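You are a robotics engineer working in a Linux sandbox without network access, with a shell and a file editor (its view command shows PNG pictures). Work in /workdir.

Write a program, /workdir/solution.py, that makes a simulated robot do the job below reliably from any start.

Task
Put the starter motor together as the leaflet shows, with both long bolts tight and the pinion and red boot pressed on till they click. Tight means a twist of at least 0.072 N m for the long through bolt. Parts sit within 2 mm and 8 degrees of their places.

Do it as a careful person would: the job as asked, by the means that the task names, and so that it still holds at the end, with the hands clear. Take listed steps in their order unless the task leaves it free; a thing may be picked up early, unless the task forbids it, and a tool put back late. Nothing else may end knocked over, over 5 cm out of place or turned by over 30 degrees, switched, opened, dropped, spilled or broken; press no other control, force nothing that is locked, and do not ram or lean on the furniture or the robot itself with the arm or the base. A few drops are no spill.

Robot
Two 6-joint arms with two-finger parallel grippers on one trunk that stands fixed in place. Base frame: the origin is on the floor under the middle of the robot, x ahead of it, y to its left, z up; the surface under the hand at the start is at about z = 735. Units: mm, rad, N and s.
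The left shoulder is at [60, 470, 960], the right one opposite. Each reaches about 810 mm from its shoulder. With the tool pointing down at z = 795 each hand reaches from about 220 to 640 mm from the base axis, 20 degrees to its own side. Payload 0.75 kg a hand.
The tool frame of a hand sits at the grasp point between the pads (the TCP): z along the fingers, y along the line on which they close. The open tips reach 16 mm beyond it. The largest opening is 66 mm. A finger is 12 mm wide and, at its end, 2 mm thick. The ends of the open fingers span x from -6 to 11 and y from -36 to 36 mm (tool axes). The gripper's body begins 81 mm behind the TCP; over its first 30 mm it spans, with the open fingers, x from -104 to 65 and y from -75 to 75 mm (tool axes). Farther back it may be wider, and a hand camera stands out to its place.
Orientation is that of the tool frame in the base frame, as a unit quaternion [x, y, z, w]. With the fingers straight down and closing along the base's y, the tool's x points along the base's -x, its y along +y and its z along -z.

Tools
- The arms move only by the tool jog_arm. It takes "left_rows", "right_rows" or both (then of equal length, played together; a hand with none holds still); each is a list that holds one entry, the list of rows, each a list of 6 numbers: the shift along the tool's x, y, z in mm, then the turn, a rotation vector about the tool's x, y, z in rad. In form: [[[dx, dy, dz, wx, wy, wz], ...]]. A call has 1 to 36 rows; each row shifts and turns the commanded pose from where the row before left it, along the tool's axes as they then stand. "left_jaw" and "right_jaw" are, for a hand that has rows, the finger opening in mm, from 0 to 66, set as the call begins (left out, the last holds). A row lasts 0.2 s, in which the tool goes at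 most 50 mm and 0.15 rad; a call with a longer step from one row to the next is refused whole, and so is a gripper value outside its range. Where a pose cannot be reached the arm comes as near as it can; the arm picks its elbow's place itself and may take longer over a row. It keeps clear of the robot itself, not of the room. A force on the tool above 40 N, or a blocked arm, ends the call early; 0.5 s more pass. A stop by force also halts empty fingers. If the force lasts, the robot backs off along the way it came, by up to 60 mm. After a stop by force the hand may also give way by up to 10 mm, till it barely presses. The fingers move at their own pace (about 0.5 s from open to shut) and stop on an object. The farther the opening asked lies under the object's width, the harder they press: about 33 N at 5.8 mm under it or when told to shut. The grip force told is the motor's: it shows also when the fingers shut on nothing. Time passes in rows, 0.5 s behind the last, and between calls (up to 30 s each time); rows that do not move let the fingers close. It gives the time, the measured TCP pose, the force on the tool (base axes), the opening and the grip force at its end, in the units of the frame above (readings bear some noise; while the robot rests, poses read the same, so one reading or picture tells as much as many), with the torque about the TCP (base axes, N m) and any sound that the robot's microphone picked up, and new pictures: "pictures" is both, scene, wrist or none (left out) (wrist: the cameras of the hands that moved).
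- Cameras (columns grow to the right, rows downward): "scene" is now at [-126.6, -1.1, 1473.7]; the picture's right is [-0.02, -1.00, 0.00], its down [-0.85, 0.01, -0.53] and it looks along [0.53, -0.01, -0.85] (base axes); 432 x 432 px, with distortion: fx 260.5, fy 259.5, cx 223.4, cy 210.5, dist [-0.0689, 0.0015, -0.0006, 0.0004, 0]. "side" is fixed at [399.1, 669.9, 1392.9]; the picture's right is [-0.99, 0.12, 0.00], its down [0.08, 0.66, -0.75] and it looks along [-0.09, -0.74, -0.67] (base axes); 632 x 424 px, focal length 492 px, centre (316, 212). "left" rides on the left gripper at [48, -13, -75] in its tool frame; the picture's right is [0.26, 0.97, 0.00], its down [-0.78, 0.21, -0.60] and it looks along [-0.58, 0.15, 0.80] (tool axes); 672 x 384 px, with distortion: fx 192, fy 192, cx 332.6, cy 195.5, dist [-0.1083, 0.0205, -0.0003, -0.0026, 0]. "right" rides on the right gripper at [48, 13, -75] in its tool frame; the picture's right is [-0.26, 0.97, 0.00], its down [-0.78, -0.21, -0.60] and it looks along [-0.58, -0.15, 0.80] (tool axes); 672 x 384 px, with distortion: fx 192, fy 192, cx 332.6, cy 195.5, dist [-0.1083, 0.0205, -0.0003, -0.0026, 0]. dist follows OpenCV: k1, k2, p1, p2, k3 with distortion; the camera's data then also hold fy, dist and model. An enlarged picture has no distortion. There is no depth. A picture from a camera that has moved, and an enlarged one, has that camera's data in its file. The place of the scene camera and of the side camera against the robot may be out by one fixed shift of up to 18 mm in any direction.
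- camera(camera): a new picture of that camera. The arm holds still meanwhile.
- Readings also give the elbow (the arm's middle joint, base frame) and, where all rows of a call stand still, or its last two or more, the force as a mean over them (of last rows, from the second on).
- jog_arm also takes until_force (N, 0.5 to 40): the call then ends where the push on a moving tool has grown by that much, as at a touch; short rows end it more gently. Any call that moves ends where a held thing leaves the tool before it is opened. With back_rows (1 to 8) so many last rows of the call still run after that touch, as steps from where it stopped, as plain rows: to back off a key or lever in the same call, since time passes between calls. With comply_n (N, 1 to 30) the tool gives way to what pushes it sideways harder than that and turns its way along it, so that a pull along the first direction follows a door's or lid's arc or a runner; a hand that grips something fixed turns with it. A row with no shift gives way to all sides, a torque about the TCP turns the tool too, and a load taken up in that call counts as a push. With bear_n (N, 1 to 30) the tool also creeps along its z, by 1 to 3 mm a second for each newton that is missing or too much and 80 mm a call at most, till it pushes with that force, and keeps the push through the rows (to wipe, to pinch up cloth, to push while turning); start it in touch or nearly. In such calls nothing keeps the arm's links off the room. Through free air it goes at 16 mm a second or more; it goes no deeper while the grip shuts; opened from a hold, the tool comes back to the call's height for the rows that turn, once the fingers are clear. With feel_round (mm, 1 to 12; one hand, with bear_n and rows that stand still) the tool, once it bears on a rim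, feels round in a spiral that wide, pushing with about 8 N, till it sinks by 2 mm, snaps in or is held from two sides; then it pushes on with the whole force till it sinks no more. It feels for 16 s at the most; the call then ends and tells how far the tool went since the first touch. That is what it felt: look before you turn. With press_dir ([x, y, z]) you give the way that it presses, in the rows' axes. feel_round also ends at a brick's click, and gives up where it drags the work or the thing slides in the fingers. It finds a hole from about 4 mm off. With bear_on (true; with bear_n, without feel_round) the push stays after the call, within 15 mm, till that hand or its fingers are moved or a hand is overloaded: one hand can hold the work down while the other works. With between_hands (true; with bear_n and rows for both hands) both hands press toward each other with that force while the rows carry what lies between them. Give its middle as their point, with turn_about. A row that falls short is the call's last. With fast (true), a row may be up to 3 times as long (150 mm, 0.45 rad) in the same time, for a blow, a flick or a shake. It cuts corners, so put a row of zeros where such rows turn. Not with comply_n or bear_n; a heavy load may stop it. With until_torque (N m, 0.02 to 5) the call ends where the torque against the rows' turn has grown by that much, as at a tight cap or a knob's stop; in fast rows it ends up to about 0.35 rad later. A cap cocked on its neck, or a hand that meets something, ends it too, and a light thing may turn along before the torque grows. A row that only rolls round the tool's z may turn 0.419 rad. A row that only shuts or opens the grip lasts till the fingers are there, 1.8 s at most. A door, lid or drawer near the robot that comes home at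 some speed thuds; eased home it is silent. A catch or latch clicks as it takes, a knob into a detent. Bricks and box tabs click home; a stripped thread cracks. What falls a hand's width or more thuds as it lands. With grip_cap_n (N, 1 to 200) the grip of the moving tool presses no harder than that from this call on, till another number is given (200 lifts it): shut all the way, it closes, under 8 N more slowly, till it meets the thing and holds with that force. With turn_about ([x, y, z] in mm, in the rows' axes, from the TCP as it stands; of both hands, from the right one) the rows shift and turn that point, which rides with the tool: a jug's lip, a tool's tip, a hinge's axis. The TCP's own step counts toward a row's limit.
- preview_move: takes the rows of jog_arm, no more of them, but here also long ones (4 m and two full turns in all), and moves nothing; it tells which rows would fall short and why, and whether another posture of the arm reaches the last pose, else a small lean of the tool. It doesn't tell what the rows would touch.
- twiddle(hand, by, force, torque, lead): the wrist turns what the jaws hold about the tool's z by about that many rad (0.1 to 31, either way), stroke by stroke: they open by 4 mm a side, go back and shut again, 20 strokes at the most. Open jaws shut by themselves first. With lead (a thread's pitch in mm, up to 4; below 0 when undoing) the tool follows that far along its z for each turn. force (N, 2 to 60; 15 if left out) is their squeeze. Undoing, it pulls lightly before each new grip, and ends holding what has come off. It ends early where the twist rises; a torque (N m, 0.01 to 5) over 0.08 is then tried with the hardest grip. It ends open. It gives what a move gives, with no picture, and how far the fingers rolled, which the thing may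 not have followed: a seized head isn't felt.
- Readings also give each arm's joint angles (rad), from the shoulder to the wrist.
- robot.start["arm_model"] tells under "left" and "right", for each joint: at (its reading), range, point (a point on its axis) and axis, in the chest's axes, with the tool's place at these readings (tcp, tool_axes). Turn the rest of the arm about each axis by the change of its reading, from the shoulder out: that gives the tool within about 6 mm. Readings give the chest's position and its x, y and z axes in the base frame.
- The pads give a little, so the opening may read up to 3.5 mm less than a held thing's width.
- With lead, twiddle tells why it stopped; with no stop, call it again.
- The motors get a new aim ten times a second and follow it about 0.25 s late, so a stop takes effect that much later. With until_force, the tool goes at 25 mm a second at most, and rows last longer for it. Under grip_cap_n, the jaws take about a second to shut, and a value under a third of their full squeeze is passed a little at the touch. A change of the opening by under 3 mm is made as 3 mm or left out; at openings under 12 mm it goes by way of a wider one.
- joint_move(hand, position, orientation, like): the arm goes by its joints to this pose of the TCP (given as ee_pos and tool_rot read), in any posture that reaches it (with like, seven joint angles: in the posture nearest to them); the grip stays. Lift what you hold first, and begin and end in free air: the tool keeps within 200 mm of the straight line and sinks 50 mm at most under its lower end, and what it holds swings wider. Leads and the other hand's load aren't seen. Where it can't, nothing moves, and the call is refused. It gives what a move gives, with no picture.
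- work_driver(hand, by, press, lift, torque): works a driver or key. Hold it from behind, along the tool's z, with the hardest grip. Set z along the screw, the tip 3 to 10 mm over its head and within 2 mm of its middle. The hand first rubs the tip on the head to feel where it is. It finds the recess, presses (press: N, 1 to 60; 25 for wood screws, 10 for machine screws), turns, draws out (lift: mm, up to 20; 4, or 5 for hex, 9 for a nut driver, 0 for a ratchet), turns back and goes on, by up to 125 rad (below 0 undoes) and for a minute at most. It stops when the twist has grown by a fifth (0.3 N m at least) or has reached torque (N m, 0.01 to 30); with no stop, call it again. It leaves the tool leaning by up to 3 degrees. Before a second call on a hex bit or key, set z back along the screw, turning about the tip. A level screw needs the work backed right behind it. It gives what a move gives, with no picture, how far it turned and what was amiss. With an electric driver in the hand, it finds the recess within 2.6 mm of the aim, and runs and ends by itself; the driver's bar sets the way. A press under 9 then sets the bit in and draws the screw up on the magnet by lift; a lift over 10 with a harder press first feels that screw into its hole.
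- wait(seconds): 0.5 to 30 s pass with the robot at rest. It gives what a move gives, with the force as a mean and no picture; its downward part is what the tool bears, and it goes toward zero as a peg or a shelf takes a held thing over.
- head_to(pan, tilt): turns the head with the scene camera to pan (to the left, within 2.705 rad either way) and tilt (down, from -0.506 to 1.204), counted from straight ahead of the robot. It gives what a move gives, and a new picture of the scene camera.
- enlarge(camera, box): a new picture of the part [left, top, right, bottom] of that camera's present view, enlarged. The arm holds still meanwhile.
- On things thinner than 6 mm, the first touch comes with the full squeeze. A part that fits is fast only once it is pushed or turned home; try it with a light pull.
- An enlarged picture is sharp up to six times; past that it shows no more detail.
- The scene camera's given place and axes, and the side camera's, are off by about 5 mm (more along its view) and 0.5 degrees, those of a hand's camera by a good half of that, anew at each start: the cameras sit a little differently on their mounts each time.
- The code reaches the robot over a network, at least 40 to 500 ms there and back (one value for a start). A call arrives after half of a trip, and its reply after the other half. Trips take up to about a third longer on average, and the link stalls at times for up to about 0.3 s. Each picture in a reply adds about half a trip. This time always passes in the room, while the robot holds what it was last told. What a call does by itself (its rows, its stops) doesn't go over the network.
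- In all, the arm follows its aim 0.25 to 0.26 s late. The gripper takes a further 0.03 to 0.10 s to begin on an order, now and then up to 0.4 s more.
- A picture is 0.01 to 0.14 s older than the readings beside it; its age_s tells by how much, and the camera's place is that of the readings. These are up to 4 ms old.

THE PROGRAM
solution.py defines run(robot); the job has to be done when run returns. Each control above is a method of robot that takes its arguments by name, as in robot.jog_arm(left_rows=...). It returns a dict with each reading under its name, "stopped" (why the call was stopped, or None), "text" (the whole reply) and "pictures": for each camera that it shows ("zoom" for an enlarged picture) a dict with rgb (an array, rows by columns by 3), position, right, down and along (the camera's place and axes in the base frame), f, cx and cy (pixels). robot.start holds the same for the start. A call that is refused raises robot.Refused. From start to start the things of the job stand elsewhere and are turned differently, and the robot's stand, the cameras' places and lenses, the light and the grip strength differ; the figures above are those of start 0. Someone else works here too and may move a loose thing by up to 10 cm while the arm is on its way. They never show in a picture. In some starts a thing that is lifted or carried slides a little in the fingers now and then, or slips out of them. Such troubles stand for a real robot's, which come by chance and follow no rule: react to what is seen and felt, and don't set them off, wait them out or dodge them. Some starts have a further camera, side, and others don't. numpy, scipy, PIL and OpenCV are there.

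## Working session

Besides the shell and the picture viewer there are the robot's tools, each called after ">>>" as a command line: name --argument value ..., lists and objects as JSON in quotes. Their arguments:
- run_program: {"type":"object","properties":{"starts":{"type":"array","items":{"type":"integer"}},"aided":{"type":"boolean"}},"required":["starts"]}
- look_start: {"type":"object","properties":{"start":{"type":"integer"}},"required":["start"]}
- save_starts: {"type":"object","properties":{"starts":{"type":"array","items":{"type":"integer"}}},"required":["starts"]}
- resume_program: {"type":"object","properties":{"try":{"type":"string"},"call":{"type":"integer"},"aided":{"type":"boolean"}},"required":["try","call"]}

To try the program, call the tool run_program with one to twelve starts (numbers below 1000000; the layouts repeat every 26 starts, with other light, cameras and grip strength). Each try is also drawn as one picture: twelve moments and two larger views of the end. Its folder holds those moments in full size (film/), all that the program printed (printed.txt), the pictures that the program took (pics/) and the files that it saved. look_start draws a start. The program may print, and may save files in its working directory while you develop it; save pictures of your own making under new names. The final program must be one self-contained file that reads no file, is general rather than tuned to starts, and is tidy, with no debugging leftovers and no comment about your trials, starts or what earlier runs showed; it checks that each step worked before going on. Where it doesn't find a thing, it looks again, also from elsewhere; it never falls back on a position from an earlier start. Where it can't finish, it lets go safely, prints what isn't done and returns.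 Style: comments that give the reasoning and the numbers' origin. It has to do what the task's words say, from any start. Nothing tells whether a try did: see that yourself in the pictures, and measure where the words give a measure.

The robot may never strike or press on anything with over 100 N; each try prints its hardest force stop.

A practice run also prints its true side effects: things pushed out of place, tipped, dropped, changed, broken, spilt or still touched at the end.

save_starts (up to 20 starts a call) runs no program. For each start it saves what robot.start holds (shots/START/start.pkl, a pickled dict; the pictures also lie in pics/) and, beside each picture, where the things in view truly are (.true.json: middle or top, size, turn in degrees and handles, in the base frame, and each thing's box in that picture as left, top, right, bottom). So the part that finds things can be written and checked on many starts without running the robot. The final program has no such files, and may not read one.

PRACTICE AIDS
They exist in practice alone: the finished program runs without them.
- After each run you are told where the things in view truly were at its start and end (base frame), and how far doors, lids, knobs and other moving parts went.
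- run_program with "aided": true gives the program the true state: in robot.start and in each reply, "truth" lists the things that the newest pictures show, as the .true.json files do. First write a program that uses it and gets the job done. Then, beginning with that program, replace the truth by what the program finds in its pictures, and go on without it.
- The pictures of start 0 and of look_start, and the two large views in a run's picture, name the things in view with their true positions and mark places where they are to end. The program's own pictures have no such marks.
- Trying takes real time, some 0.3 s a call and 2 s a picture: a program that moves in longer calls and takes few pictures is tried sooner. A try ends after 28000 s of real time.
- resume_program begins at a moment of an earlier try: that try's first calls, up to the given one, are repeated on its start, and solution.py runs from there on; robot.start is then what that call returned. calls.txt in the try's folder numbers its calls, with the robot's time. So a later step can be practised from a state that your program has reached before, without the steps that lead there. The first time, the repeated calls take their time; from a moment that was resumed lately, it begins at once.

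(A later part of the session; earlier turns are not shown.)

```bash
cd /workdir; cat src/c_view.py src/i_find.py
```

```text
# ---------------------------------------------------------------------------
# Pictures, and fitting a model's edges to them
# ---------------------------------------------------------------------------

def camera_pose(picture):
    axes = np.c_[picture["right"], picture["down"], picture["along"]]
    return pose(picture["position"], Rotation.from_matrix(axes).as_matrix())


class View:
    """A picture and the pose T of the camera that took it."""

    def __init__(self, picture, T=None):
        self.rgb = picture["rgb"]
        self.height, self.width = self.rgb.shape[:2]
        self.f = np.array([picture["f"], picture.get("fy", picture["f"])], float)
        self.centre = np.array([picture["cx"], picture["cy"]], float)
        self.dist = picture.get("dist")
        self.T = camera_pose(picture) if T is None else T
        self._slopes = {}

    @property
    def eye(self):
        return self.T[:3, 3]

    @property
    def matrix(self):
        return np.array([[self.f[0], 0, self.centre[0]], [0, self.f[1], self.centre[1]], [0, 0, 1]])

    def reduced(self, factor):
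        """The same view with fewer pixels."""
        rgb = cv2.resize(self.rgb, None, fx=factor, fy=factor, interpolation=cv2.INTER_AREA)
        (f, fy), (cx, cy) = self.f * factor, (self.centre + 0.5) * factor - 0.5
        return View({"rgb": rgb, "f": f, "fy": fy, "cx": cx, "cy": cy, "dist": self.dist}, self.T)

    def project(self, points):
        local = (np.asarray(points, float) - self.eye) @ self.T[:3, :3]
        xy = local[..., :2] / np.maximum(local[..., 2:], 1e-3)
        if self.dist is not None:
            k1, k2, p1, p2, k3 = self.dist
            x, y = xy[..., 0], xy[..., 1]
            r2 = np.minimum(x * x + y * y, 6.0)
            g = 1 + r2 * (k1 + r2 * (k2 + r2 * k3))
            xy = np.stack([x * g + 2 * p1 * x * y + p2 * (r2 + 2 * x * x),
                           y * g + p1 * (r2 + 2 * y * y) + 2 * p2 * x * y], -1)
        return xy * self.f + self.centre

    def rays(self, pixels):
        xy = (np.asarray(pixels, float).reshape(-1, 2) - self.centre) / self.f
        if self.dist is not None:
            xy = cv2.undistortPoints(xy[:, None], np.eye(3), np.asarray(self.dist, float))[:, 0]
        return unit(np.c_[xy, np.ones(len(xy))] @ self.T[:3, :3].T)

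    def at_height(self, pixels, z):
        rays = self.rays(pixels)
        return self.eye + rays * (z - self.eye[2]) / rays[:, 2:]

    def mask(self, body, others=()):
        """The pixels that show this body."""
        solids, T = body
        corners = self.project(apply(T, np.vstack([solid.bounds for solid in solids])))
        low, high = (np.clip(c, 0, [self.width, self.height]).astype(int) for c in (corners.min(0), corners.max(0) + 1))
        pixels = np.stack(np.meshgrid(*map(np.arange, low, high)), -1).reshape(-1, 2)
        rays = self.rays(pixels)
        seen = pixels[depth_along([body], self.eye, rays) < depth_along(others, self.eye, rays)]
        mask = np.zeros((self.height, self.width), bool)
        mask[seen[:, 1], seen[:, 0]] = True
        return mask

    def shows(self, points, margin=0):
        u, v = np.moveaxis(self.project(points), -1, 0)
        ahead = (np.asarray(points, float) - self.eye) @ self.T[:3, 2] > 5
        return ahead & (u >= margin) & (v >= margin) & (u < self.width - 1 - margin) & (v < self.height - 1 - margin)

    def scale(self, point):
        """Pixels per mm at a point."""
        return self.f[0] / max((point - self.eye) @ self.T[:3, 2], 5.0)

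    def slopes(self, blur):
        """The colour gradient as a tensor (xx, xy, yy). It is taken against the level midway between
        an edge's two sides, so that neither its size nor its place depends on the light. Colour
        counts double, since shading and wood grain change brightness more than hue."""
        if blur not in self._slopes:
            image, window = cv2.GaussianBlur(self.rgb.astype(np.float32), (0, 0), blur), np.ones((int(8 * blur) + 1,) * 2)
            level = cv2.blur((cv2.dilate(image, window) + cv2.erode(image, window)) / 2 + 25, (3, 3))
            gx, gy = (cv2.Scharr(image, cv2.CV_32F, *d) * (blur / 32) / level for d in ((1, 0), (0, 1)))
            gx, gy = (2 * g - g.mean(2, keepdims=True) for g in (gx, gy))
            self._slopes[blur] = np.dstack([(gx * gx).mean(2), (gx * gy).mean(2), (gy * gy).mean(2)])
        return self._slopes[blur]

    def strength(self, pixels, normals, blur):
        """How much the picture changes across edges with these normals, less
        what it changes along them. pixels: (edges, trials, 2)."""
        pixels = pixels.astype(np.float32)
        t = cv2.remap(self.slopes(blur), pixels[..., 0], pixels[..., 1], cv2.INTER_LINEAR)
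        nx, ny = normals[:, :1].astype(np.float32), normals[:, 1:].astype(np.float32)
        across = t[..., 0] * nx * nx + 2 * t[..., 1] * nx * ny + t[..., 2] * ny * ny
        along = t[..., 0] + t[..., 2] - across
        return np.sqrt(np.maximum(across - 4 * along, 0))


# A step of some 7 % in brightness gives this strength; grain stays well under it.
EDGE_LEVEL = 0.025
# A model laid on the wrong thing finds about this share of its edges.
CHANCE = 0.2


def edge_pixels(view, T, points, tangents):
    world = apply(T, points)
    pixels = view.project(world)
    run = unit(view.project(world + 0.05 * tangents @ T[:3, :3].T) - pixels)
    return pixels, np.c_[-run[:, 1], run[:, 0]]


def saturate(strength):
    return strength ** 2 / (strength ** 2 + EDGE_LEVEL ** 2)


def nearest_edges(view, pixels, normals, reach, blur):
    """For each edge point: the offset along its normal to the likeliest edge
    in the picture within about `reach` pixels, and a weight for it."""
    offsets = np.arange(-math.ceil(2.5 * reach + 1), math.ceil(2.5 * reach + 1) + 0.1, 0.5)
    s = view.strength(pixels[:, None] + offsets[None, :, None] * normals[:, None], normals, blur)
    left, mid, right = s[:, :-2], s[:, 1:-1], s[:, 2:]
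    peak = (mid > left) & (mid >= right)
    where = offsets[1:-1] + 0.25 * (left - right) / np.minimum(left - 2 * mid + right, -1e-9) * peak
    weight = peak * saturate(mid) * np.exp(-0.5 * (where / reach) ** 2)
    total = weight.sum(1) + 1e-9
    return (weight * where).sum(1) / total, total / (total + 0.3)


def best_shift(view, pixels, normals, radius, step, blur):
    """The shift of the whole outline that lays it best on edges, and its score."""
    ticks = np.arange(-math.ceil(radius / step), math.ceil(radius / step) + 1) * step
    shifts = np.stack(np.meshgrid(ticks, ticks), -1).reshape(-1, 2)
    shifts = shifts[np.linalg.norm(shifts, axis=1) <= radius + step / 2][:32000]
    score = saturate(view.strength(pixels[:, None] + shifts[None], normals, blur)).mean(0)
    return shifts[score.argmax()], score.max()


def pixel_jacobian(view, world, normals, pivot):
    """How far each edge point moves along its normal for each part of a step."""
    base = view.project(world)
    gradient = np.stack([((view.project(world + 0.01 * d) - base) * normals).sum(1) for d in (X, Y, Z)], 1) / 0.01
    return np.hstack([gradient, np.cross(world - pivot, gradient)])


class Fit(NamedTuple):
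    T: np.ndarray
    share: float  # of the model's visible edges, found in the picture
    length: float  # of those edges, in pixels
    covariance: np.ndarray

    @property
    def evidence(self):
        """Edges found count for the pose, edges missed against it."""
        return (self.share - CHANCE) * self.length


def fit_edges(solids, T, views, spread, others=(), start=4.0, anchor=None):
    """Refine the pose T of a body on the edges in the views. spread: how far
    (3 mm, 3 rad, along the world's axes) the pose may lie from the anchor; start: how many pixels."""
    anchor = T if anchor is None else anchor
    prior = np.diag(1 / np.square(spread)) if np.ndim(spread) == 1 else np.linalg.inv(spread)
    reaches = [r for r in (12.0, 8.0, 5.5, 4.0, 2.8, 2.0, 1.4, 1.0) if r <= start] + [0.8]
    for stage, reach in enumerate(reaches):
        if stage % 3 == 0:
            edges = [visible_edges(solids, T, v, 3 / v.scale(T[:3, 3]), others) for v in views]
        for _ in range(2):
            H, g, found = prior.copy(), prior @ gap(T, anchor), np.zeros(0)
            for view, (points, tangents) in zip(views, edges):
                if len(points) < 8:
                    continue
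                pixels, normals = edge_pixels(view, T, points, tangents)
                offset, weight = nearest_edges(view, pixels, normals, reach, 1.0 if reach < 3 else 2.0)
                J = pixel_jacobian(view, apply(T, points), normals, T[:3, 3])
                # Neighbouring points err together, so each counts as if 1.5 px unsure.
                w = weight / max(1.5, reach) ** 2
                H += J.T @ (J * w[:, None])
                g += J.T @ (w * offset)
                found = np.r_[found, weight]
            T = nudge(T, np.linalg.solve(H, g))
    return Fit(T, found.sum() / max(len(found), 1), 3 * len(found), np.linalg.inv(H))


def slide_to_edges(solids, T, view, radius, others=()):
    """Move T across the line of sight, by up to radius mm, to where its edges fit best."""
    scale = view.scale(T[:3, 3])
    points, tangents = visible_edges(solids, T, view, 5 / scale, others)
    if len(points) < 8:
        return T, -np.inf
    every = max(1, len(points) // 250)
    pixels, normals = edge_pixels(view, T, points[::every], tangents[::every])
    step = max(1.5, radius * scale / 30)
    shift, score = best_shift(view, pixels, normals, radius * scale, step, 2.0 if step < 3 else 3.0)
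    centre = apply(T, points.mean(0))
    old, new = view.rays([view.project(centre), view.project(centre) + shift])
    return nudge(T, np.r_[(new - old) * np.linalg.norm(centre - view.eye), 0, 0, 0]), (score - 1.5 * CHANCE) * len(points)


def match(solids, guesses, view, doubt, spread, others, keep=2, start=8):
    """The best fit that comes of these guesses, each up to `doubt` mm off across the view."""
    slid = sorted((slide_to_edges(solids, T, view, doubt, others) for T in guesses), key=lambda s: -s[1])
    best = max((fit_edges(solids, T, [view], spread, others, start) for T, _ in slid[:keep]), key=lambda fit: fit.evidence)
    return fit_edges(solids, best.T, [view], spread, others, 2)


# ---------------------------------------------------------------------------
# Finding things: colour proposes places, the models' edges decide
# ---------------------------------------------------------------------------

# The stretch of bench that the arms can work on (x, y), and the pixels per mm of its map.
MAP_NEAR, MAP_FAR, MAP_SIDE, MAP_SCALE = 200.0, 720.0, 500.0, 1.5


def overview(robot, camera, whole):
    """Enlargements of all that a camera shows of the bench, joined into one view that looks
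    straight down from the camera's place. whole: the camera's full view, with its true pose."""
    grid = np.stack(np.meshgrid(np.arange(MAP_NEAR + 30, MAP_FAR, 10), np.arange(-450, 451, 10), BOARD_Z), -1)
    grid = grid[whole.shows(grid, 2) & (np.linalg.norm(grid - whole.eye, axis=-1) < 2 * (whole.eye[2] - BOARD_Z))]
    pixels, field = whole.project(grid), np.array([whole.width, whole.height])
    size = np.ceil(field / np.clip(MAP_SCALE / whole.scale(grid.mean(0)), 1, 6))
    low, high = pixels.min(0), np.maximum(pixels.max(0) - size, pixels.min(0))
    steps = [np.linspace(a, b, math.ceil((b - a) / (0.92 * s)) + 1) for a, b, s in zip(low, high, size)]
    tiles = []
    for corner in itertools.product(*steps):
        corner = np.minimum(corner, field - size).round()
        if ((pixels > corner) & (pixels < corner + size)).all(1).any():
            frame = [int(v) for v in (*corner, *(corner + size))]
            tiles.append(View(robot.enlarge(camera=camera, box=frame)["pictures"]["zoom"], whole.T))
    return join(tiles)


def join(tiles):
    eye = tiles[0].eye
    size = round(2 * MAP_SIDE * MAP_SCALE), round((MAP_FAR - MAP_NEAR) * MAP_SCALE)
    view = View({"rgb": np.zeros((size[1], size[0], 3), np.uint8), "f": MAP_SCALE * (eye[2] - BOARD_Z),
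                 "cx": (MAP_SIDE - eye[1]) * MAP_SCALE, "cy": (MAP_FAR - eye[0]) * MAP_SCALE}, pose(eye, np.c_[-Y, -X, -Z]))
    total, weights = np.zeros(view.rgb.shape, np.float32), np.zeros(view.rgb.shape[:2], np.float32)
    for tile in tiles:
        H = tile.matrix @ tile.T[:3, :3].T @ view.T[:3, :3] @ np.linalg.inv(view.matrix)
        # Each tile fades toward its border, so that its own exposure leaves no edge.
        fade = np.outer(*(np.minimum(np.arange(n), np.arange(n)[::-1]) for n in tile.rgb.shape[:2])).astype(np.float32)
        rgb, fade = (cv2.warpPerspective(image, H, size, flags=cv2.INTER_LINEAR | cv2.WARP_INVERSE_MAP)
                     for image in (tile.rgb, fade))
        total, weights = total + rgb * fade[..., None], weights + fade
    view.rgb, view.covered = (total / (weights[..., None] + 1e-6)).astype(np.uint8), weights > 0
    return view


class Survey:
    """A joined view, read in colour."""

    def __init__(self, view):
        self.view = view
        log = np.log(cv2.GaussianBlur(view.rgb.astype(np.float32), (0, 0), 0.8) + 8)
        self.tints = np.dstack([log[..., 0] - log[..., 1], log[..., 1] - log[..., 2], log.mean(2)])
        # The board is the one large thing of a warm, pale colour; it sets the white balance.
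        warm = (np.abs(self.tints[..., 0] - 0.17) < 0.15) & (np.abs(self.tints[..., 1] - 0.28) < 0.17) & view.covered
        self.tints -= np.median(self.tints[largest_patch(warm, 12)], axis=0)
        self.wood = largest_patch(self.likeness([WOOD]) > 0.3, 12)
        white = self.likeness([PAPER]) > 0.2
        self.paper = white & largest_patch(grown(white, 3), 10) & ~grown(self.wood, 3)
        self.strange = (self.likeness([WOOD, BENCH]) < 0.02) & view.covered & ~self.paper
        self.taken = ~view.covered

    def likeness(self, paints):
        return np.max([np.exp(-0.5 * (((self.tints - np.float32(p[:3])) / np.float32([p[3], p[3], p[4]])) ** 2).sum(2))
                       for p in paints], axis=0)

    def places(self, mask, z):
        """Where the lines of sight through these pixels reach the height z."""
        return self.view.at_height(np.argwhere(mask)[:, ::-1], z)

    def take(self, body, margin):
        self.taken |= grown(self.view.mask(body), margin * MAP_SCALE)

    def board(self, known=None):
        """The board's pose, from its outline and its fixtures."""
        T = known
        if T is None:
            corners = cv2.boxPoints(cv2.minAreaRect(self.places(self.wood, BOARD_Z)[:, :2].astype(np.float32)))
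            # The robot's base may hide the near side: go by the far one.
            left, right = sorted(sorted(corners, key=lambda c: c[0])[2:], key=lambda c: -c[1])
            T = pose([*(left + right) / 2, BOARD_Z]) @ spin(math.atan2(*((right - left) * [1, -1]))) @ pose(-145 * X)
        solids = [BOARD] + FIXTURES
        T, _ = slide_to_edges(solids, T, self.view, 15)
        return fit_edges(solids, T, [self.view], [20, 20, 15, 0.004, 0.004, 0.05], [([PLATFORM], np.eye(4))], 12)

    def leaflet(self):
        """The pose of the leaflet's foot: the straight line at which white begins most sharply."""
        points = self.places(self.paper, BENCH_Z)[::3]
        best = 0.25 * 420 * 4 * MAP_SCALE ** 2 / 3, None  # at least a quarter of its width has to show
        for yaw in np.arange(-40, 40, 0.5) * DEG if len(points) else ():
            depth, across, _ = (points @ rot(Z * yaw)).T
            step = np.convolve(np.bincount(depth.clip(0).astype(int)), [1] * 4 + [-1] * 4)[3:]
            if step.max() > best[0]:
                foot = across[np.abs(depth - step.argmax()) < 12]
                best = step.max(), spin(yaw) @ pose([step.argmax(), np.percentile(foot, [2, 98]).mean(), BENCH_Z])
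        return best[1]

    def peaks(self, kind, room):
        """The pixels round which there is the most of this kind's first colour, on nothing too bulky to be it."""
        bulky = opened(self.strange & ~self.taken, (1.2 * kind.radius + 4) * MAP_SCALE)
        likeness = self.likeness(kind.paints[:1]) * ~self.taken * ~grown(bulky, 3)
        likeness = cv2.resize(likeness, None, fx=1 / 3, fy=1 / 3, interpolation=cv2.INTER_AREA)
        sigma = 0.75 * kind.radius * MAP_SCALE / 3
        blobs = cv2.GaussianBlur(likeness, (0, 0), sigma) - cv2.GaussianBlur(likeness, (0, 0), 2 * sigma)
        found = np.argwhere((blobs == cv2.dilate(blobs, np.ones((7, 7)))) & (blobs > 0.01))
        pixels = found[np.argsort(-blobs[tuple(found.T)]), ::-1] * 3 + 1
        # The leaflet shows the same parts.
        points = self.view.at_height(pixels, BOARD_Z + 0.6 * kind.height)
        return pixels[np.min([wall.distance(points) for wall in room.walls], axis=0) > 0][:8]

    def candidates(self, kind, room):
        """Poses at which this kind may lie, with their scores, the best first."""
        view, fixtures, spread = self.view, [(FIXTURES, room.board)], [8, 8, 0.5, 0.1, 0.1, 0.2]
        likeness, found = self.likeness(kind.paints) * ~self.taken, []

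        def rate(T, share, favour):
            inside = view.mask((kind.solids, T), fixtures)
            if (inside & ~self.taken).sum() > 0.3 * inside.sum():
                rim = grown(inside, 6) & ~grown(inside, 3)
                plain = 1 - 0.7 * (self.strange & ~self.taken)[rim].mean()
                found.append((favour * (share - CHANCE) * plain * math.sqrt(likeness[inside].mean()), share, T))

        # One view can't tell a thing on its rest from one lying flat behind it: the rest goes first.
        for foot in RESTS.get(kind, ()):
            guesses = [room.board @ pose(foot) @ R for R in standing_poses(kind)]
            rate(*match(kind.solids, guesses, view, 4, spread, fixtures, 1, 4)[:2], 1.3)
        for pixel in self.peaks(kind, room):
            fit = match(kind.solids, room.lies(kind, view, pixel), view, 4 + 0.3 * kind.size, spread, fixtures, 3, 5.5)
            rate(room.lay(kind, pose(axes=fit.T[:3, :3]), view, view.project(apply(fit.T, kind.middle))), fit.share, 1)
        return sorted(found, key=lambda f: -f[0])

    def clutter(self):
        """Points that stand for whatever else lies about. One view gives no height, so each
        thing is taken to be as high as it is wide, anywhere along the line of sight."""
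        strange = self.strange & ~self.taken
        depth = cv2.distanceTransform(strange.astype(np.uint8), cv2.DIST_L2, 3) / MAP_SCALE
        height = 1.7 * cv2.dilate(np.minimum(depth, 25), np.ones((31, 31))) * grown(depth > 4, 4 * MAP_SCALE)
        sparse = np.zeros_like(strange)
        sparse[::8, ::8] = True
        return np.vstack([self.places(sparse & (height > h), BOARD_Z + h) for h in range(0, 45, 6)])


def recognise(kind, T, view, room, others, doubt):
    """How a part lies, from a close view of it: each way that it can rest is tried on a
    reduced picture, and the best few on the sharp one."""
    middle = apply(T, kind.middle)
    coarse = view.reduced(min(1, 20 / (kind.radius * view.scale(middle))))
    if room.on_rest(kind, T):
        guesses, spread = [T @ R for R in standing_poses(kind)], [8, 8, 2, 0.02, 0.02, 0.3]
    else:
        guesses, spread = [T] + room.lies(kind, view, view.project(middle)), [8, 8, 6, 0.1, 0.1, 0.3]
    slid = sorted((slide_to_edges(kind.solids, G, coarse, doubt, others) for G in guesses), key=lambda s: -s[1])
    fits = sorted((fit_edges(kind.solids, G, [coarse], spread, others, 4) for G, _ in slid[:10]), key=lambda f: -f.evidence)
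    best = max((fit_edges(kind.solids, fit.T, [view], spread, others, 5.5) for fit in fits[:5]), key=lambda f: f.evidence)
    # One view tells a tilt poorly: a part that fits about as well lying level does lie level.
    level = fit_edges(kind.solids, levelled(kind, best.T), [view], [3, 3, 3, 0.006, 0.006, 0.1], others, 4)
    return level if level.evidence > 0.9 * best.evidence else best


def levelled(kind, T):
    """T, turned about the part's middle so that its axis is upright or level, whichever is nearer."""
    axes = T[:3, :3]
    if abs(axes[2, 2]) > 0.7 or kind.fold == 2:
        highest = axes[:, np.abs(axes[2]).argmax()]
        turn = align(highest, Z * np.sign(highest[2]))
    else:
        turn = align(axes[:, 2], unit(axes[:, 2] * [1, 1, 0]))
    return pose(apply(T, kind.middle), turn @ axes) @ pose(-kind.middle)


def grown(mask, pixels):
    return cv2.distanceTransform((~mask).astype(np.uint8), cv2.DIST_L2, 5) <= pixels


def opened(mask, pixels):
    """The mask without all that is thinner than twice this."""
    return grown(~grown(~mask, pixels), pixels)


def largest_patch(mask, pixels):
    count, labels, stats, _ = cv2.connectedComponentsWithStats(opened(mask, pixels).astype(np.uint8))
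    return labels == 1 + stats[1:, cv2.CC_STAT_AREA].argmax() if count > 1 else np.zeros_like(mask)
```

```bash
cd /workdir; cat dev/br.py dev/rd.py dev/pl.py; ls runs | tail -20; cat dev/x1.py; grep -n "^def \|^class \|    def " src/b_shapes.py
```

```text
"""br.py RUN [starts]: one line per part"""
exec(open('/workdir/dev/rd.py').read().split("if __name__")[0])
D=loads(int(sys.argv[1])); want=[int(a) for a in sys.argv[2:]]
for s,d in D.items():
    if want and s not in want: continue
    print('== start',s); out=''; low=[]
    for e in d['log']:
        if e['tag']=='call' and e['text'] and e['name']!='joint_move' and (e['reply'].get('stopped') or e['name']=='twiddle' or 'sound' in e['reply']): out+=' <%d %s %s>'%(e['n'],e['reply'].get('stopped') or '',e['reply'].get('sound') or '')
        if e['tag']!='note': continue
        w=e['what']
        if w in('plan','detour'): print(out); out='%d %ds %s%s %s%d/%.0f'%(e['n'],e['t'],'*' if w=='detour' else '',e['kind'].split()[-1][:4],e['arm'][0],e['lean'],e['cost'])
        elif w in('locate','pregrasp') and e['share']<.45: out+=' %s%.2f'%(w[:3],e['share'])
        elif w=='shut': out+=' w%.1f'%e['width']
        elif w=='hold' and (e['share']<.42 or np.abs(e['change'][:3]).max()>1.5 or np.abs(e['change'][3:]).max()>3*DEG): out+=' H%d%s%.2f'%(e['n'],fmt(e['change']),e['share'])
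        elif w=='motor' and e['share']<.42: out+=' M%d:%.2f'%(e['n'],e['share'])
        elif w=='settled': out+=' |'
        elif w=='lower': out+=' %.1f'%e['h']
        elif w=='inspect': out+=' => %s %.2f'%(fmt(e['off']),e['share'])
        elif w not in('locate','pregrasp','grasp','hold','motor','refit','view'): out+=' {'+line(e)+'}'
    print(out)
"""rd.py RUN START [kinds|all] [pics]: print the notes of a try"""
exec(open('/workdir/dev/sc.py').read())
NAMES={k.name:k for k in KINDS.values()}
def view_of(e): return View(unpack(e['pic']),e['cam'])
def fmt(v):
    if isinstance(v,np.ndarray):
        if len(v)==6: return '[%s|%s]'%(' '.join('%.1f'%x for x in v[:3]),' '.join('%.1f'%x for x in v[3:]/DEG))
        return '[%s]'%' '.join('%.1f'%x for x in v)
    return '%.2f'%v if isinstance(v,float) else str(v)
SKIP={'state','tag','what','kind','n','t','pic','cam','tool','w','hand','world','board','held','T','solids','length'}
def line(e): return '%d %.0fs %s %s '%(e['n'],e['t'],e['what'],(e['kind'] or '').split()[-1][:5] if e['kind'] else '')+' '.join('%s'%fmt(v) if k in('change','off','miss','share','h') else '%s=%s'%(k,fmt(v)) for k,v in e.items() if k not in SKIP)
def picture(e,k=1,crop=None):
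    v=view_of(e); hand=(fingers(2*(abs(e['hand'][0,1])-1.65+1.77)),e['tool'])
    if 'T' not in e: im=draw(v,[],k)
    else:
        solids=[Placed(s,T) for n,T in e['solids'] for s in NAMES[n].solids] if 'solids' in e else NAMES[e['kind']].solids
        im=draw(v,[(solids,e['T'])],k,others=[hand],crop=crop)
    return label(im,'%d %s %.2f'%(e['n'],e['what'],e.get('share',0)))
if __name__=='__main__':
    d=loads(int(sys.argv[1]))[int(sys.argv[2])] if 0 else pickle.load(open(glob.glob('/workdir/runs/%03d_start%s/log.pkl'%(int(sys.argv[1]),sys.argv[2]))[0],'rb'))
    a,b=(map(int,sys.argv[3].split('-')) if len(sys.argv)>3 else (0,1e9)); whats=sys.argv[4].split(',') if len(sys.argv)>4 else []
    ims=[]; low=[]
    for e in d['log']:
        if not a<=e['n']<=b: continue
        if e['tag']=='note' and e['what']=='lower': low.append('%.1f(%.1f,%.1f)'%(e['h'],*e['off'])); continue
        if e['tag']=='call' and e['text'] or e['tag']=='note':
            if low: print('   lower',*low); low=[]
        if e['tag']=='call' and e['text'] and e['name']!='joint_move': print(e['n'],e['name'],e['args'],[l for l in e['text'].split('\n') if not l.startswith(('left_','right_','clock','chest','head'))])
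        if e['tag']=='note':
            print(line(e))
            if 'pic' in e and (e['what'] in whats or 'all' in whats): ims.append(picture(e))
    if low: print('   lower',*low)
    if ims: sheet(ims[-12:],2 if len(ims)<5 else 3,scale=1 if len(ims)<5 else .72)
exec(open('/workdir/dev/sc.py').read())
from layouts import things
class Rb: pass
for s in map(int,sys.argv[1:]):
    r=Rb(); r.start=pickle.load(open(f'shots/{s}/start.pkl','rb')); job=Job(r); room=job.room
    P=true_parts(things(s)); room.parts=P; job.bracket=[p for p in P if p.kind is BRACKET][0]; job.bracket.in_motor=np.eye(4); room.board=job.bracket.T@pose([-27,0,0])
    room.clutter=apply(room.board,box(-122,-88,-165,-48,0,33).cloud(5))
    out=[]; t0=time.time()
    for st in STEPS:
        c=[p for p in P if p.kind is st.kind and p.in_motor is None]
        if not c: continue
        p=max(c,key=lambda p:p.centre[1]); tg=look_alikes(st.kind,job.course(st,st.release))
        pl=plan_move(room,job.arms,p,p.T,tg,st.clear+9,st.most_lean,st.cant); tag=''
        f=lambda pl:'NONE' if not pl else '%s%d/%.0f'%(pl.arm.side[0],pl.grasp.lean,pl.cost)
        if not pl or pl.cost>AWKWARD: tag='*'+f(plan_detour(room,job.arms,p,tg,st.clear+9,st.most_lean,st.cant))
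        if tag or pl.cost>12: out.append(st.kind.name.split()[-1][:3]+':'+f(pl)+tag)
        p.in_motor=pose(st.seat); p.T=job.bracket.T@p.in_motor
    print(s,*out,'%.0fs'%(time.time()-t0),flush=True)
023_start4
024_start2
025_start2
026_start2
027_start2
028_start2
029_start2
030_start2
031_start2
032_start0
032_start2
032_start4
033_start2
034_start2
035_start2
036_start2
037_start2
038_start2
039_start2
040_start2
def run(robot):
    robot,job=resume_job(robot,'037_start2',608)
    arm=min(job.arms,key=lambda a:a.tool[2,3])
    def truth():
        t=robot.camera(camera='scene').get('truth',[])
        b=[x for x in t if 'bolt' in x['name'] and x['centre'][1]>45]; k=[x for x in t if 'bracket' in x['name'] or 'cover' in x['name']]
        return ((b[0]['yaw']-k[0]['yaw']+180)%360-180,k[0]['yaw']) if b and k else None
    def series(tag,n,step):
        t=[]; lag=[]
        for _ in range(n):
            arm.roll(step); t.append(arm.twist); lag.append(np.sign(arm.rolled*arm.q[ROLL])*(arm.inverse(arm.aim,arm.q)-arm.q)[ROLL]*1000)
        print(tag,'twist %.3f'%np.mean(t),'lag %.1f'%np.mean(lag),np.array(t),'w',arm.width,'z %.1f'%arm.tool[2,3],truth())
    def regrip(z):
        arm.load=0; arm.follow([arm.q],free=False); T=arm.tool; arm.set_jaw(19); arm.roll(-2.8-arm.rolled)
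        T=pose([*T[:2,3],z],arm.tool[:3,:3]); arm.settle(T,Z*16,.8,.4,12); arm.set_jaw(0)
    regrip(839.2); print(arm.tool[2,3],truth())
    series('free',12,0.3); series('p0',6,.2); series('p0',6,.2)
    regrip(839); series('p0',8,.15)
    for p in (6,12,18):
        regrip(839); arm.load=-p; arm.follow([arm.q],free=False); series('p%d'%p,6,.15); series('p%d'%p,6,.15)
    save(robot)
7:class Lathe:
11:    def __init__(self, profile, at=(0, 0)):
21:    def edges(self, eye, pitch):
46:    def hit(self, eye, rays):
68:    def cloud(self, pitch):
79:class Hull:
82:    def __init__(self, corners, drawn=True):
95:    def edges(self, eye, pitch):
103:    def hit(self, eye, rays):
110:    def cloud(self, pitch):
118:    def distance(self, points):
123:class Placed:
126:    def __init__(self, solid, T):
129:    def edges(self, eye, pitch):
133:    def hit(self, eye, rays):
137:def prism(outline, z0, z1, drawn=True):
141:def box(x0, x1, y0, y1, z0, z1, drawn=True):
145:def circle(r, z, at=(0, 0)):
150:def surface(solids, pitch=2.5):
155:def depth_along(bodies, eye, rays):
165:def visible_edges(solids, T, view, pitch, others=()):
```

```bash
cd /workdir; for r in 034 035 036; do echo == $r; ls runs/${r}_start2 | tr '\n' ' '; echo; python3 dev/rd.py $r 2 | grep -E "motor|stroke|nip" | cut -c1-150 | head -30; done
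```

```text
== 034
calls.txt film film.png log.pkl pics printed.txt solution.py 
== 035
calls.txt film film.png log.pkl printed.txt solution.py 
== 036
calls.txt film film.png log.pkl pics printed.txt solution.py 
449 727s motor brack [0.2 -0.5 0.3|-0.2 -0.2 -1.7] 0.49
460 744s nip bolt [0.1 -0.0 1.1]
462 749s stroke bolt turned=5.59 twist=-0.00 F=[1.9 2.4 4.8] met=None
466 755s motor brack [0.2 -1.0 -0.1|-0.0 -0.0 -2.4] 0.50
475 768s nip bolt [-0.2 -0.2 0.7]
477 774s stroke bolt turned=5.59 twist=0.06 F=[0.9 1.2 3.6] met=None
481 780s motor brack [-0.3 -1.6 -0.0|-0.1 -0.0 -2.2] 0.49
485 786s nip bolt [-0.1 -0.9 1.6]
487 791s stroke bolt turned=5.59 twist=0.00 F=[1.0 0.2 1.9] met=None
491 797s motor brack [-0.2 -1.5 -0.5|-0.4 -0.6 -1.9] 0.49
500 811s nip bolt [-0.0 -0.3 0.2]
502 816s stroke bolt turned=5.59 twist=0.01 F=[-2.3 -3.3 -0.4] met=None
506 822s motor brack [0.1 -0.5 -0.3|0.1 0.0 -2.1] 0.50
511 830s nip bolt [0.4 -0.1 -0.1]
513 835s stroke bolt turned=5.59 twist=0.02 F=[-0.3 -0.4 1.2] met=None
522 858s motor brack [-0.7 -1.1 1.1|0.0 1.3 -1.6] 0.49
526 865s nip bolt [-0.3 0.6 -0.6]
528 870s stroke bolt turned=-5.59 twist=0.03 F=[-4.1 3.9 0.0] met=None
532 873s motor brack [0.9 2.9 -0.7|0.1 -1.1 -1.6] 0.48
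```

```bash
cd /workdir; tail -32 runs/036_start2/solution.py | head -32; for r in 034 035; do tail -22 runs/${r}_start2/solution.py | grep -n "stroke\|load\|roll" ; cat runs/${r}_start2/printed.txt | head -30 | cut -c1-200; done
```

```text
        scene=j.scene and (j.scene.T,j.scene.f,j.scene.centre,j.scene.dist,j.scene.rgb.shape),
        hold=h and dict(arm=j.arms.index(h.arm),part=j.room.parts.index(h.part),grasp=tuple(h.grasp),rest={k:v for k,v in vars(h).items() if k not in('arm','part','grasp')}))
def resume_job(robot,run,call):
    """robot: the live one; returns (Recorder, Job) in the state logged at that call"""
    d=pickle.load(open('/workdir/runs/%s/log.pkl'%run,'rb')); now=robot.start
    robot=Recorder(robot); robot.start=d['start']; robot.n=call; job=JOB[0]=Job(robot)
    S=[e['state'] for e in d['log'] if 'state' in e and e['n']==call]
    if not S:
        for a in job.arms: a.take(now); a.lose_aim()
        return robot,job
    S=S[-1]
    for a,s in zip(job.arms,S['arms']): vars(a).update(s)
    for p,s in zip(job.room.parts,S['parts']): vars(p).update(s)
    job.room.board=S['board']; job.room.walls+= [Hull(c,False) for c in S['walls']]; job.room.clutter=S['clutter']
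    T,f,c,dist,shape=S['scene']; job.scene=View(dict(rgb=np.zeros(shape,np.uint8),f=f[0],fy=f[1],cx=c[0],cy=c[1],dist=dist),T)
    if S['hold']:
        h=S['hold']; job.hold=Hold.__new__(Hold); vars(job.hold).update(h['rest'],arm=job.arms[h['arm']],part=job.room.parts[h['part']],grasp=Grasp(*h['grasp']))
    return robot,job
def run(robot):
    robot,job=resume_job(robot,'032_start2',444)
    arm=min(job.arms,key=lambda a:a.tool[2,3]); arm.go(up(30)@arm.tool)
    A,B=[p for p in job.fitted if p.kind is BOLT]
    for b,y in ((A,EAR),(B,-EAR)): b.in_motor=pose([0,y,10]); b.T=job.bracket.T@b.in_motor
    try:
        for bolt,n in ((B,5),(A,8),(B,4)):
            arm,T=job.reach_over(bolt)
            for k in range(n):
                job.take_head(arm,bolt,T,200)
                if job.stroke(arm,bolt,STROKE,4,0.05): break
            note('done',BOLT); arm.go(up(30)@arm.tool)
    except Exception: print(traceback.format_exc()[-400:])
    save(robot)
14:    arm.roll(-2.4); show('back')
17:        arm.roll(4.8,until_torque=0.08); show('fwd')
19:        arm.set_jaw(16,rows=1); arm.roll(-4.8)
[-3.05  3.05]
back 721 q-2.36 [ 1.28 -0.12 -1.11] w 18.5 0.0 F [-3.2 -3.9 -1.2] tq -0.03 lag 0.012  
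fwd 725 q2.41 [-0.29  0.83  1.78] w 8.0 22.8 F [ 0.7  0.7 -1.5] tq 0.02 lag -0.013  
fwd 735 q2.41 [-2.7  -0.31 -1.21] w 8.0 23.8 F [-2.1 -3.7 -0.6] tq 0.02 lag -0.015  
fwd 744 q2.41 [-1.83 -0.32 -2.31] w 8.0 12.8 F [1.8 1.7 0. ] tq 0.02 lag -0.013  
fwd 755 q2.42 [ 0.24 -0.29 -2.39] w 8.0 19.4 F [-0.5 -0.5 -0.1] tq -0.01 lag -0.004  
fwd 764 q2.41 [-0.26  0.98  2.32] w 0.3 0.1 F [-1.4 -1.2 -0.9] tq 0.0 lag -0.010  
fwd 774 q2.41 [0.19 0.2  1.01] w 0.0 18.9 F [0.8 0.3 0.2] tq 0.0 lag -0.010  
fwd 784 q2.41 [-2.26 -0.51 -4.41] w 8.0 18.1 F [ 2.3  3.4 -0.1] tq 0.04 lag -0.013  
fwd 795 q2.41 [-1.8   0.56 -1.8 ] w 7.7 20.3 F [-2.1 -2.7  0.5] tq 0.02 lag -0.013  
fwd 804 q2.41 [-1.6  -0.39 -4.21] w 8.0 22.3 F [-1.2 -1.6  0.1] tq 0.01 lag -0.013  
fwd 816 q2.41 [-3.65  0.78 -4.59] w 7.7 20.2 F [3.2 5.5 3.9] tq 0.1 lag -0.013  
fwd 824 q-1.35 [ 0.66 -1.36 -5.2 ] w 0.0 25.8 F [0.3 0.9 0.6] tq -0.03 lag 0.000 stopped in row 3 (right hand): the held thing left the tool; the commanded pose is now the measured one 
['chest axes: [[1.0, 0.0, 0.0], [0.0, 1.0, 0.0], [0.0, 0.0, 1.0]]', 'head pan, tilt: [0.0, 0.899]', 'stopped in row 3 (right hand): the held thing left the tool; the commanded pose is now the measured
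aim 825 q-1.35 [ 0.86 -2.44 -5.11] w 0.0 26.0 F [ 2.   3.3 -0.5] tq 0.01 lag -0.001  
20:        arm.roll([-2.8,5.6,-5.6][0 if k==0 else 2-k%2]); E.append(err())
plain mean [-0.25 -0.56 -0.28] sd [0.31 0.62 1.71] z [ 1.9 -1.1 -0.1  1.7 -1.   1.4 -1.7 -3.2]
run-up from [-2.86 -0.91  5.61 -0.    0.    0.  ]
in mean [ 0.55 -0.13  1.61] sd [0.41 0.4  1.15] z [ 1.8  1.   3.4  2.8 -0.2  0.3  2.4  1.4]
run-up from [-1.54  0.85  6.52 -0.    0.    0.  ]
out mean [-0.43 -0.44 -2.01] sd [0.67 0.88 3.02] z [-2.  -4.7 -3.7  4.4 -4.3 -5.2 -0.3 -0.2]
[[ 1.6  0.9  1.2  1.2  1.3  0.7  1.1  0.6  1.5  1.2]
 [ 1.4  2.3  2.1  2.5  2.   2.8  1.4  2.2  2.2  2.5]
 [-0.5  2.3  0.1  1.4 -0.6  1.5  0.8  1.5  3.   2.8]]
```

```bash
cd /workdir; ls runs/032_start4 runs/032_start4/film; python3 -c "
from PIL import Image
im=Image.open('runs/032_start4/film.png'); print(im.size)"; ls start0 start0/pics; cat runs/032_start4/printed.txt | tail -5 | cut -c1-300
```

```text
runs/032_start4:
calls.txt
film
film.png
log.pkl
pics
printed.txt
solution.py

runs/032_start4/film:
00_0s.png
01_41s.png
02_52s.png
03_76s.png
04_89s.png
05_113s.png
06_133s.png
07_162s.png
08_181s.png
09_220s.png
10_254s.png
11_295s.png
(1280, 1000)
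start0:
pics

start0/pics:
000_left.json
000_left.png
000_right.json
000_right.png
000_scene.json
000_scene.png
000_side.json
000_side.png
  File "solution.py", line 1936, in carry_out
    raise Trouble(f"the {step.kind.name} could not be fitted")
<run_path>.Trouble: the brush holder could not be fitted

cpu 43
```

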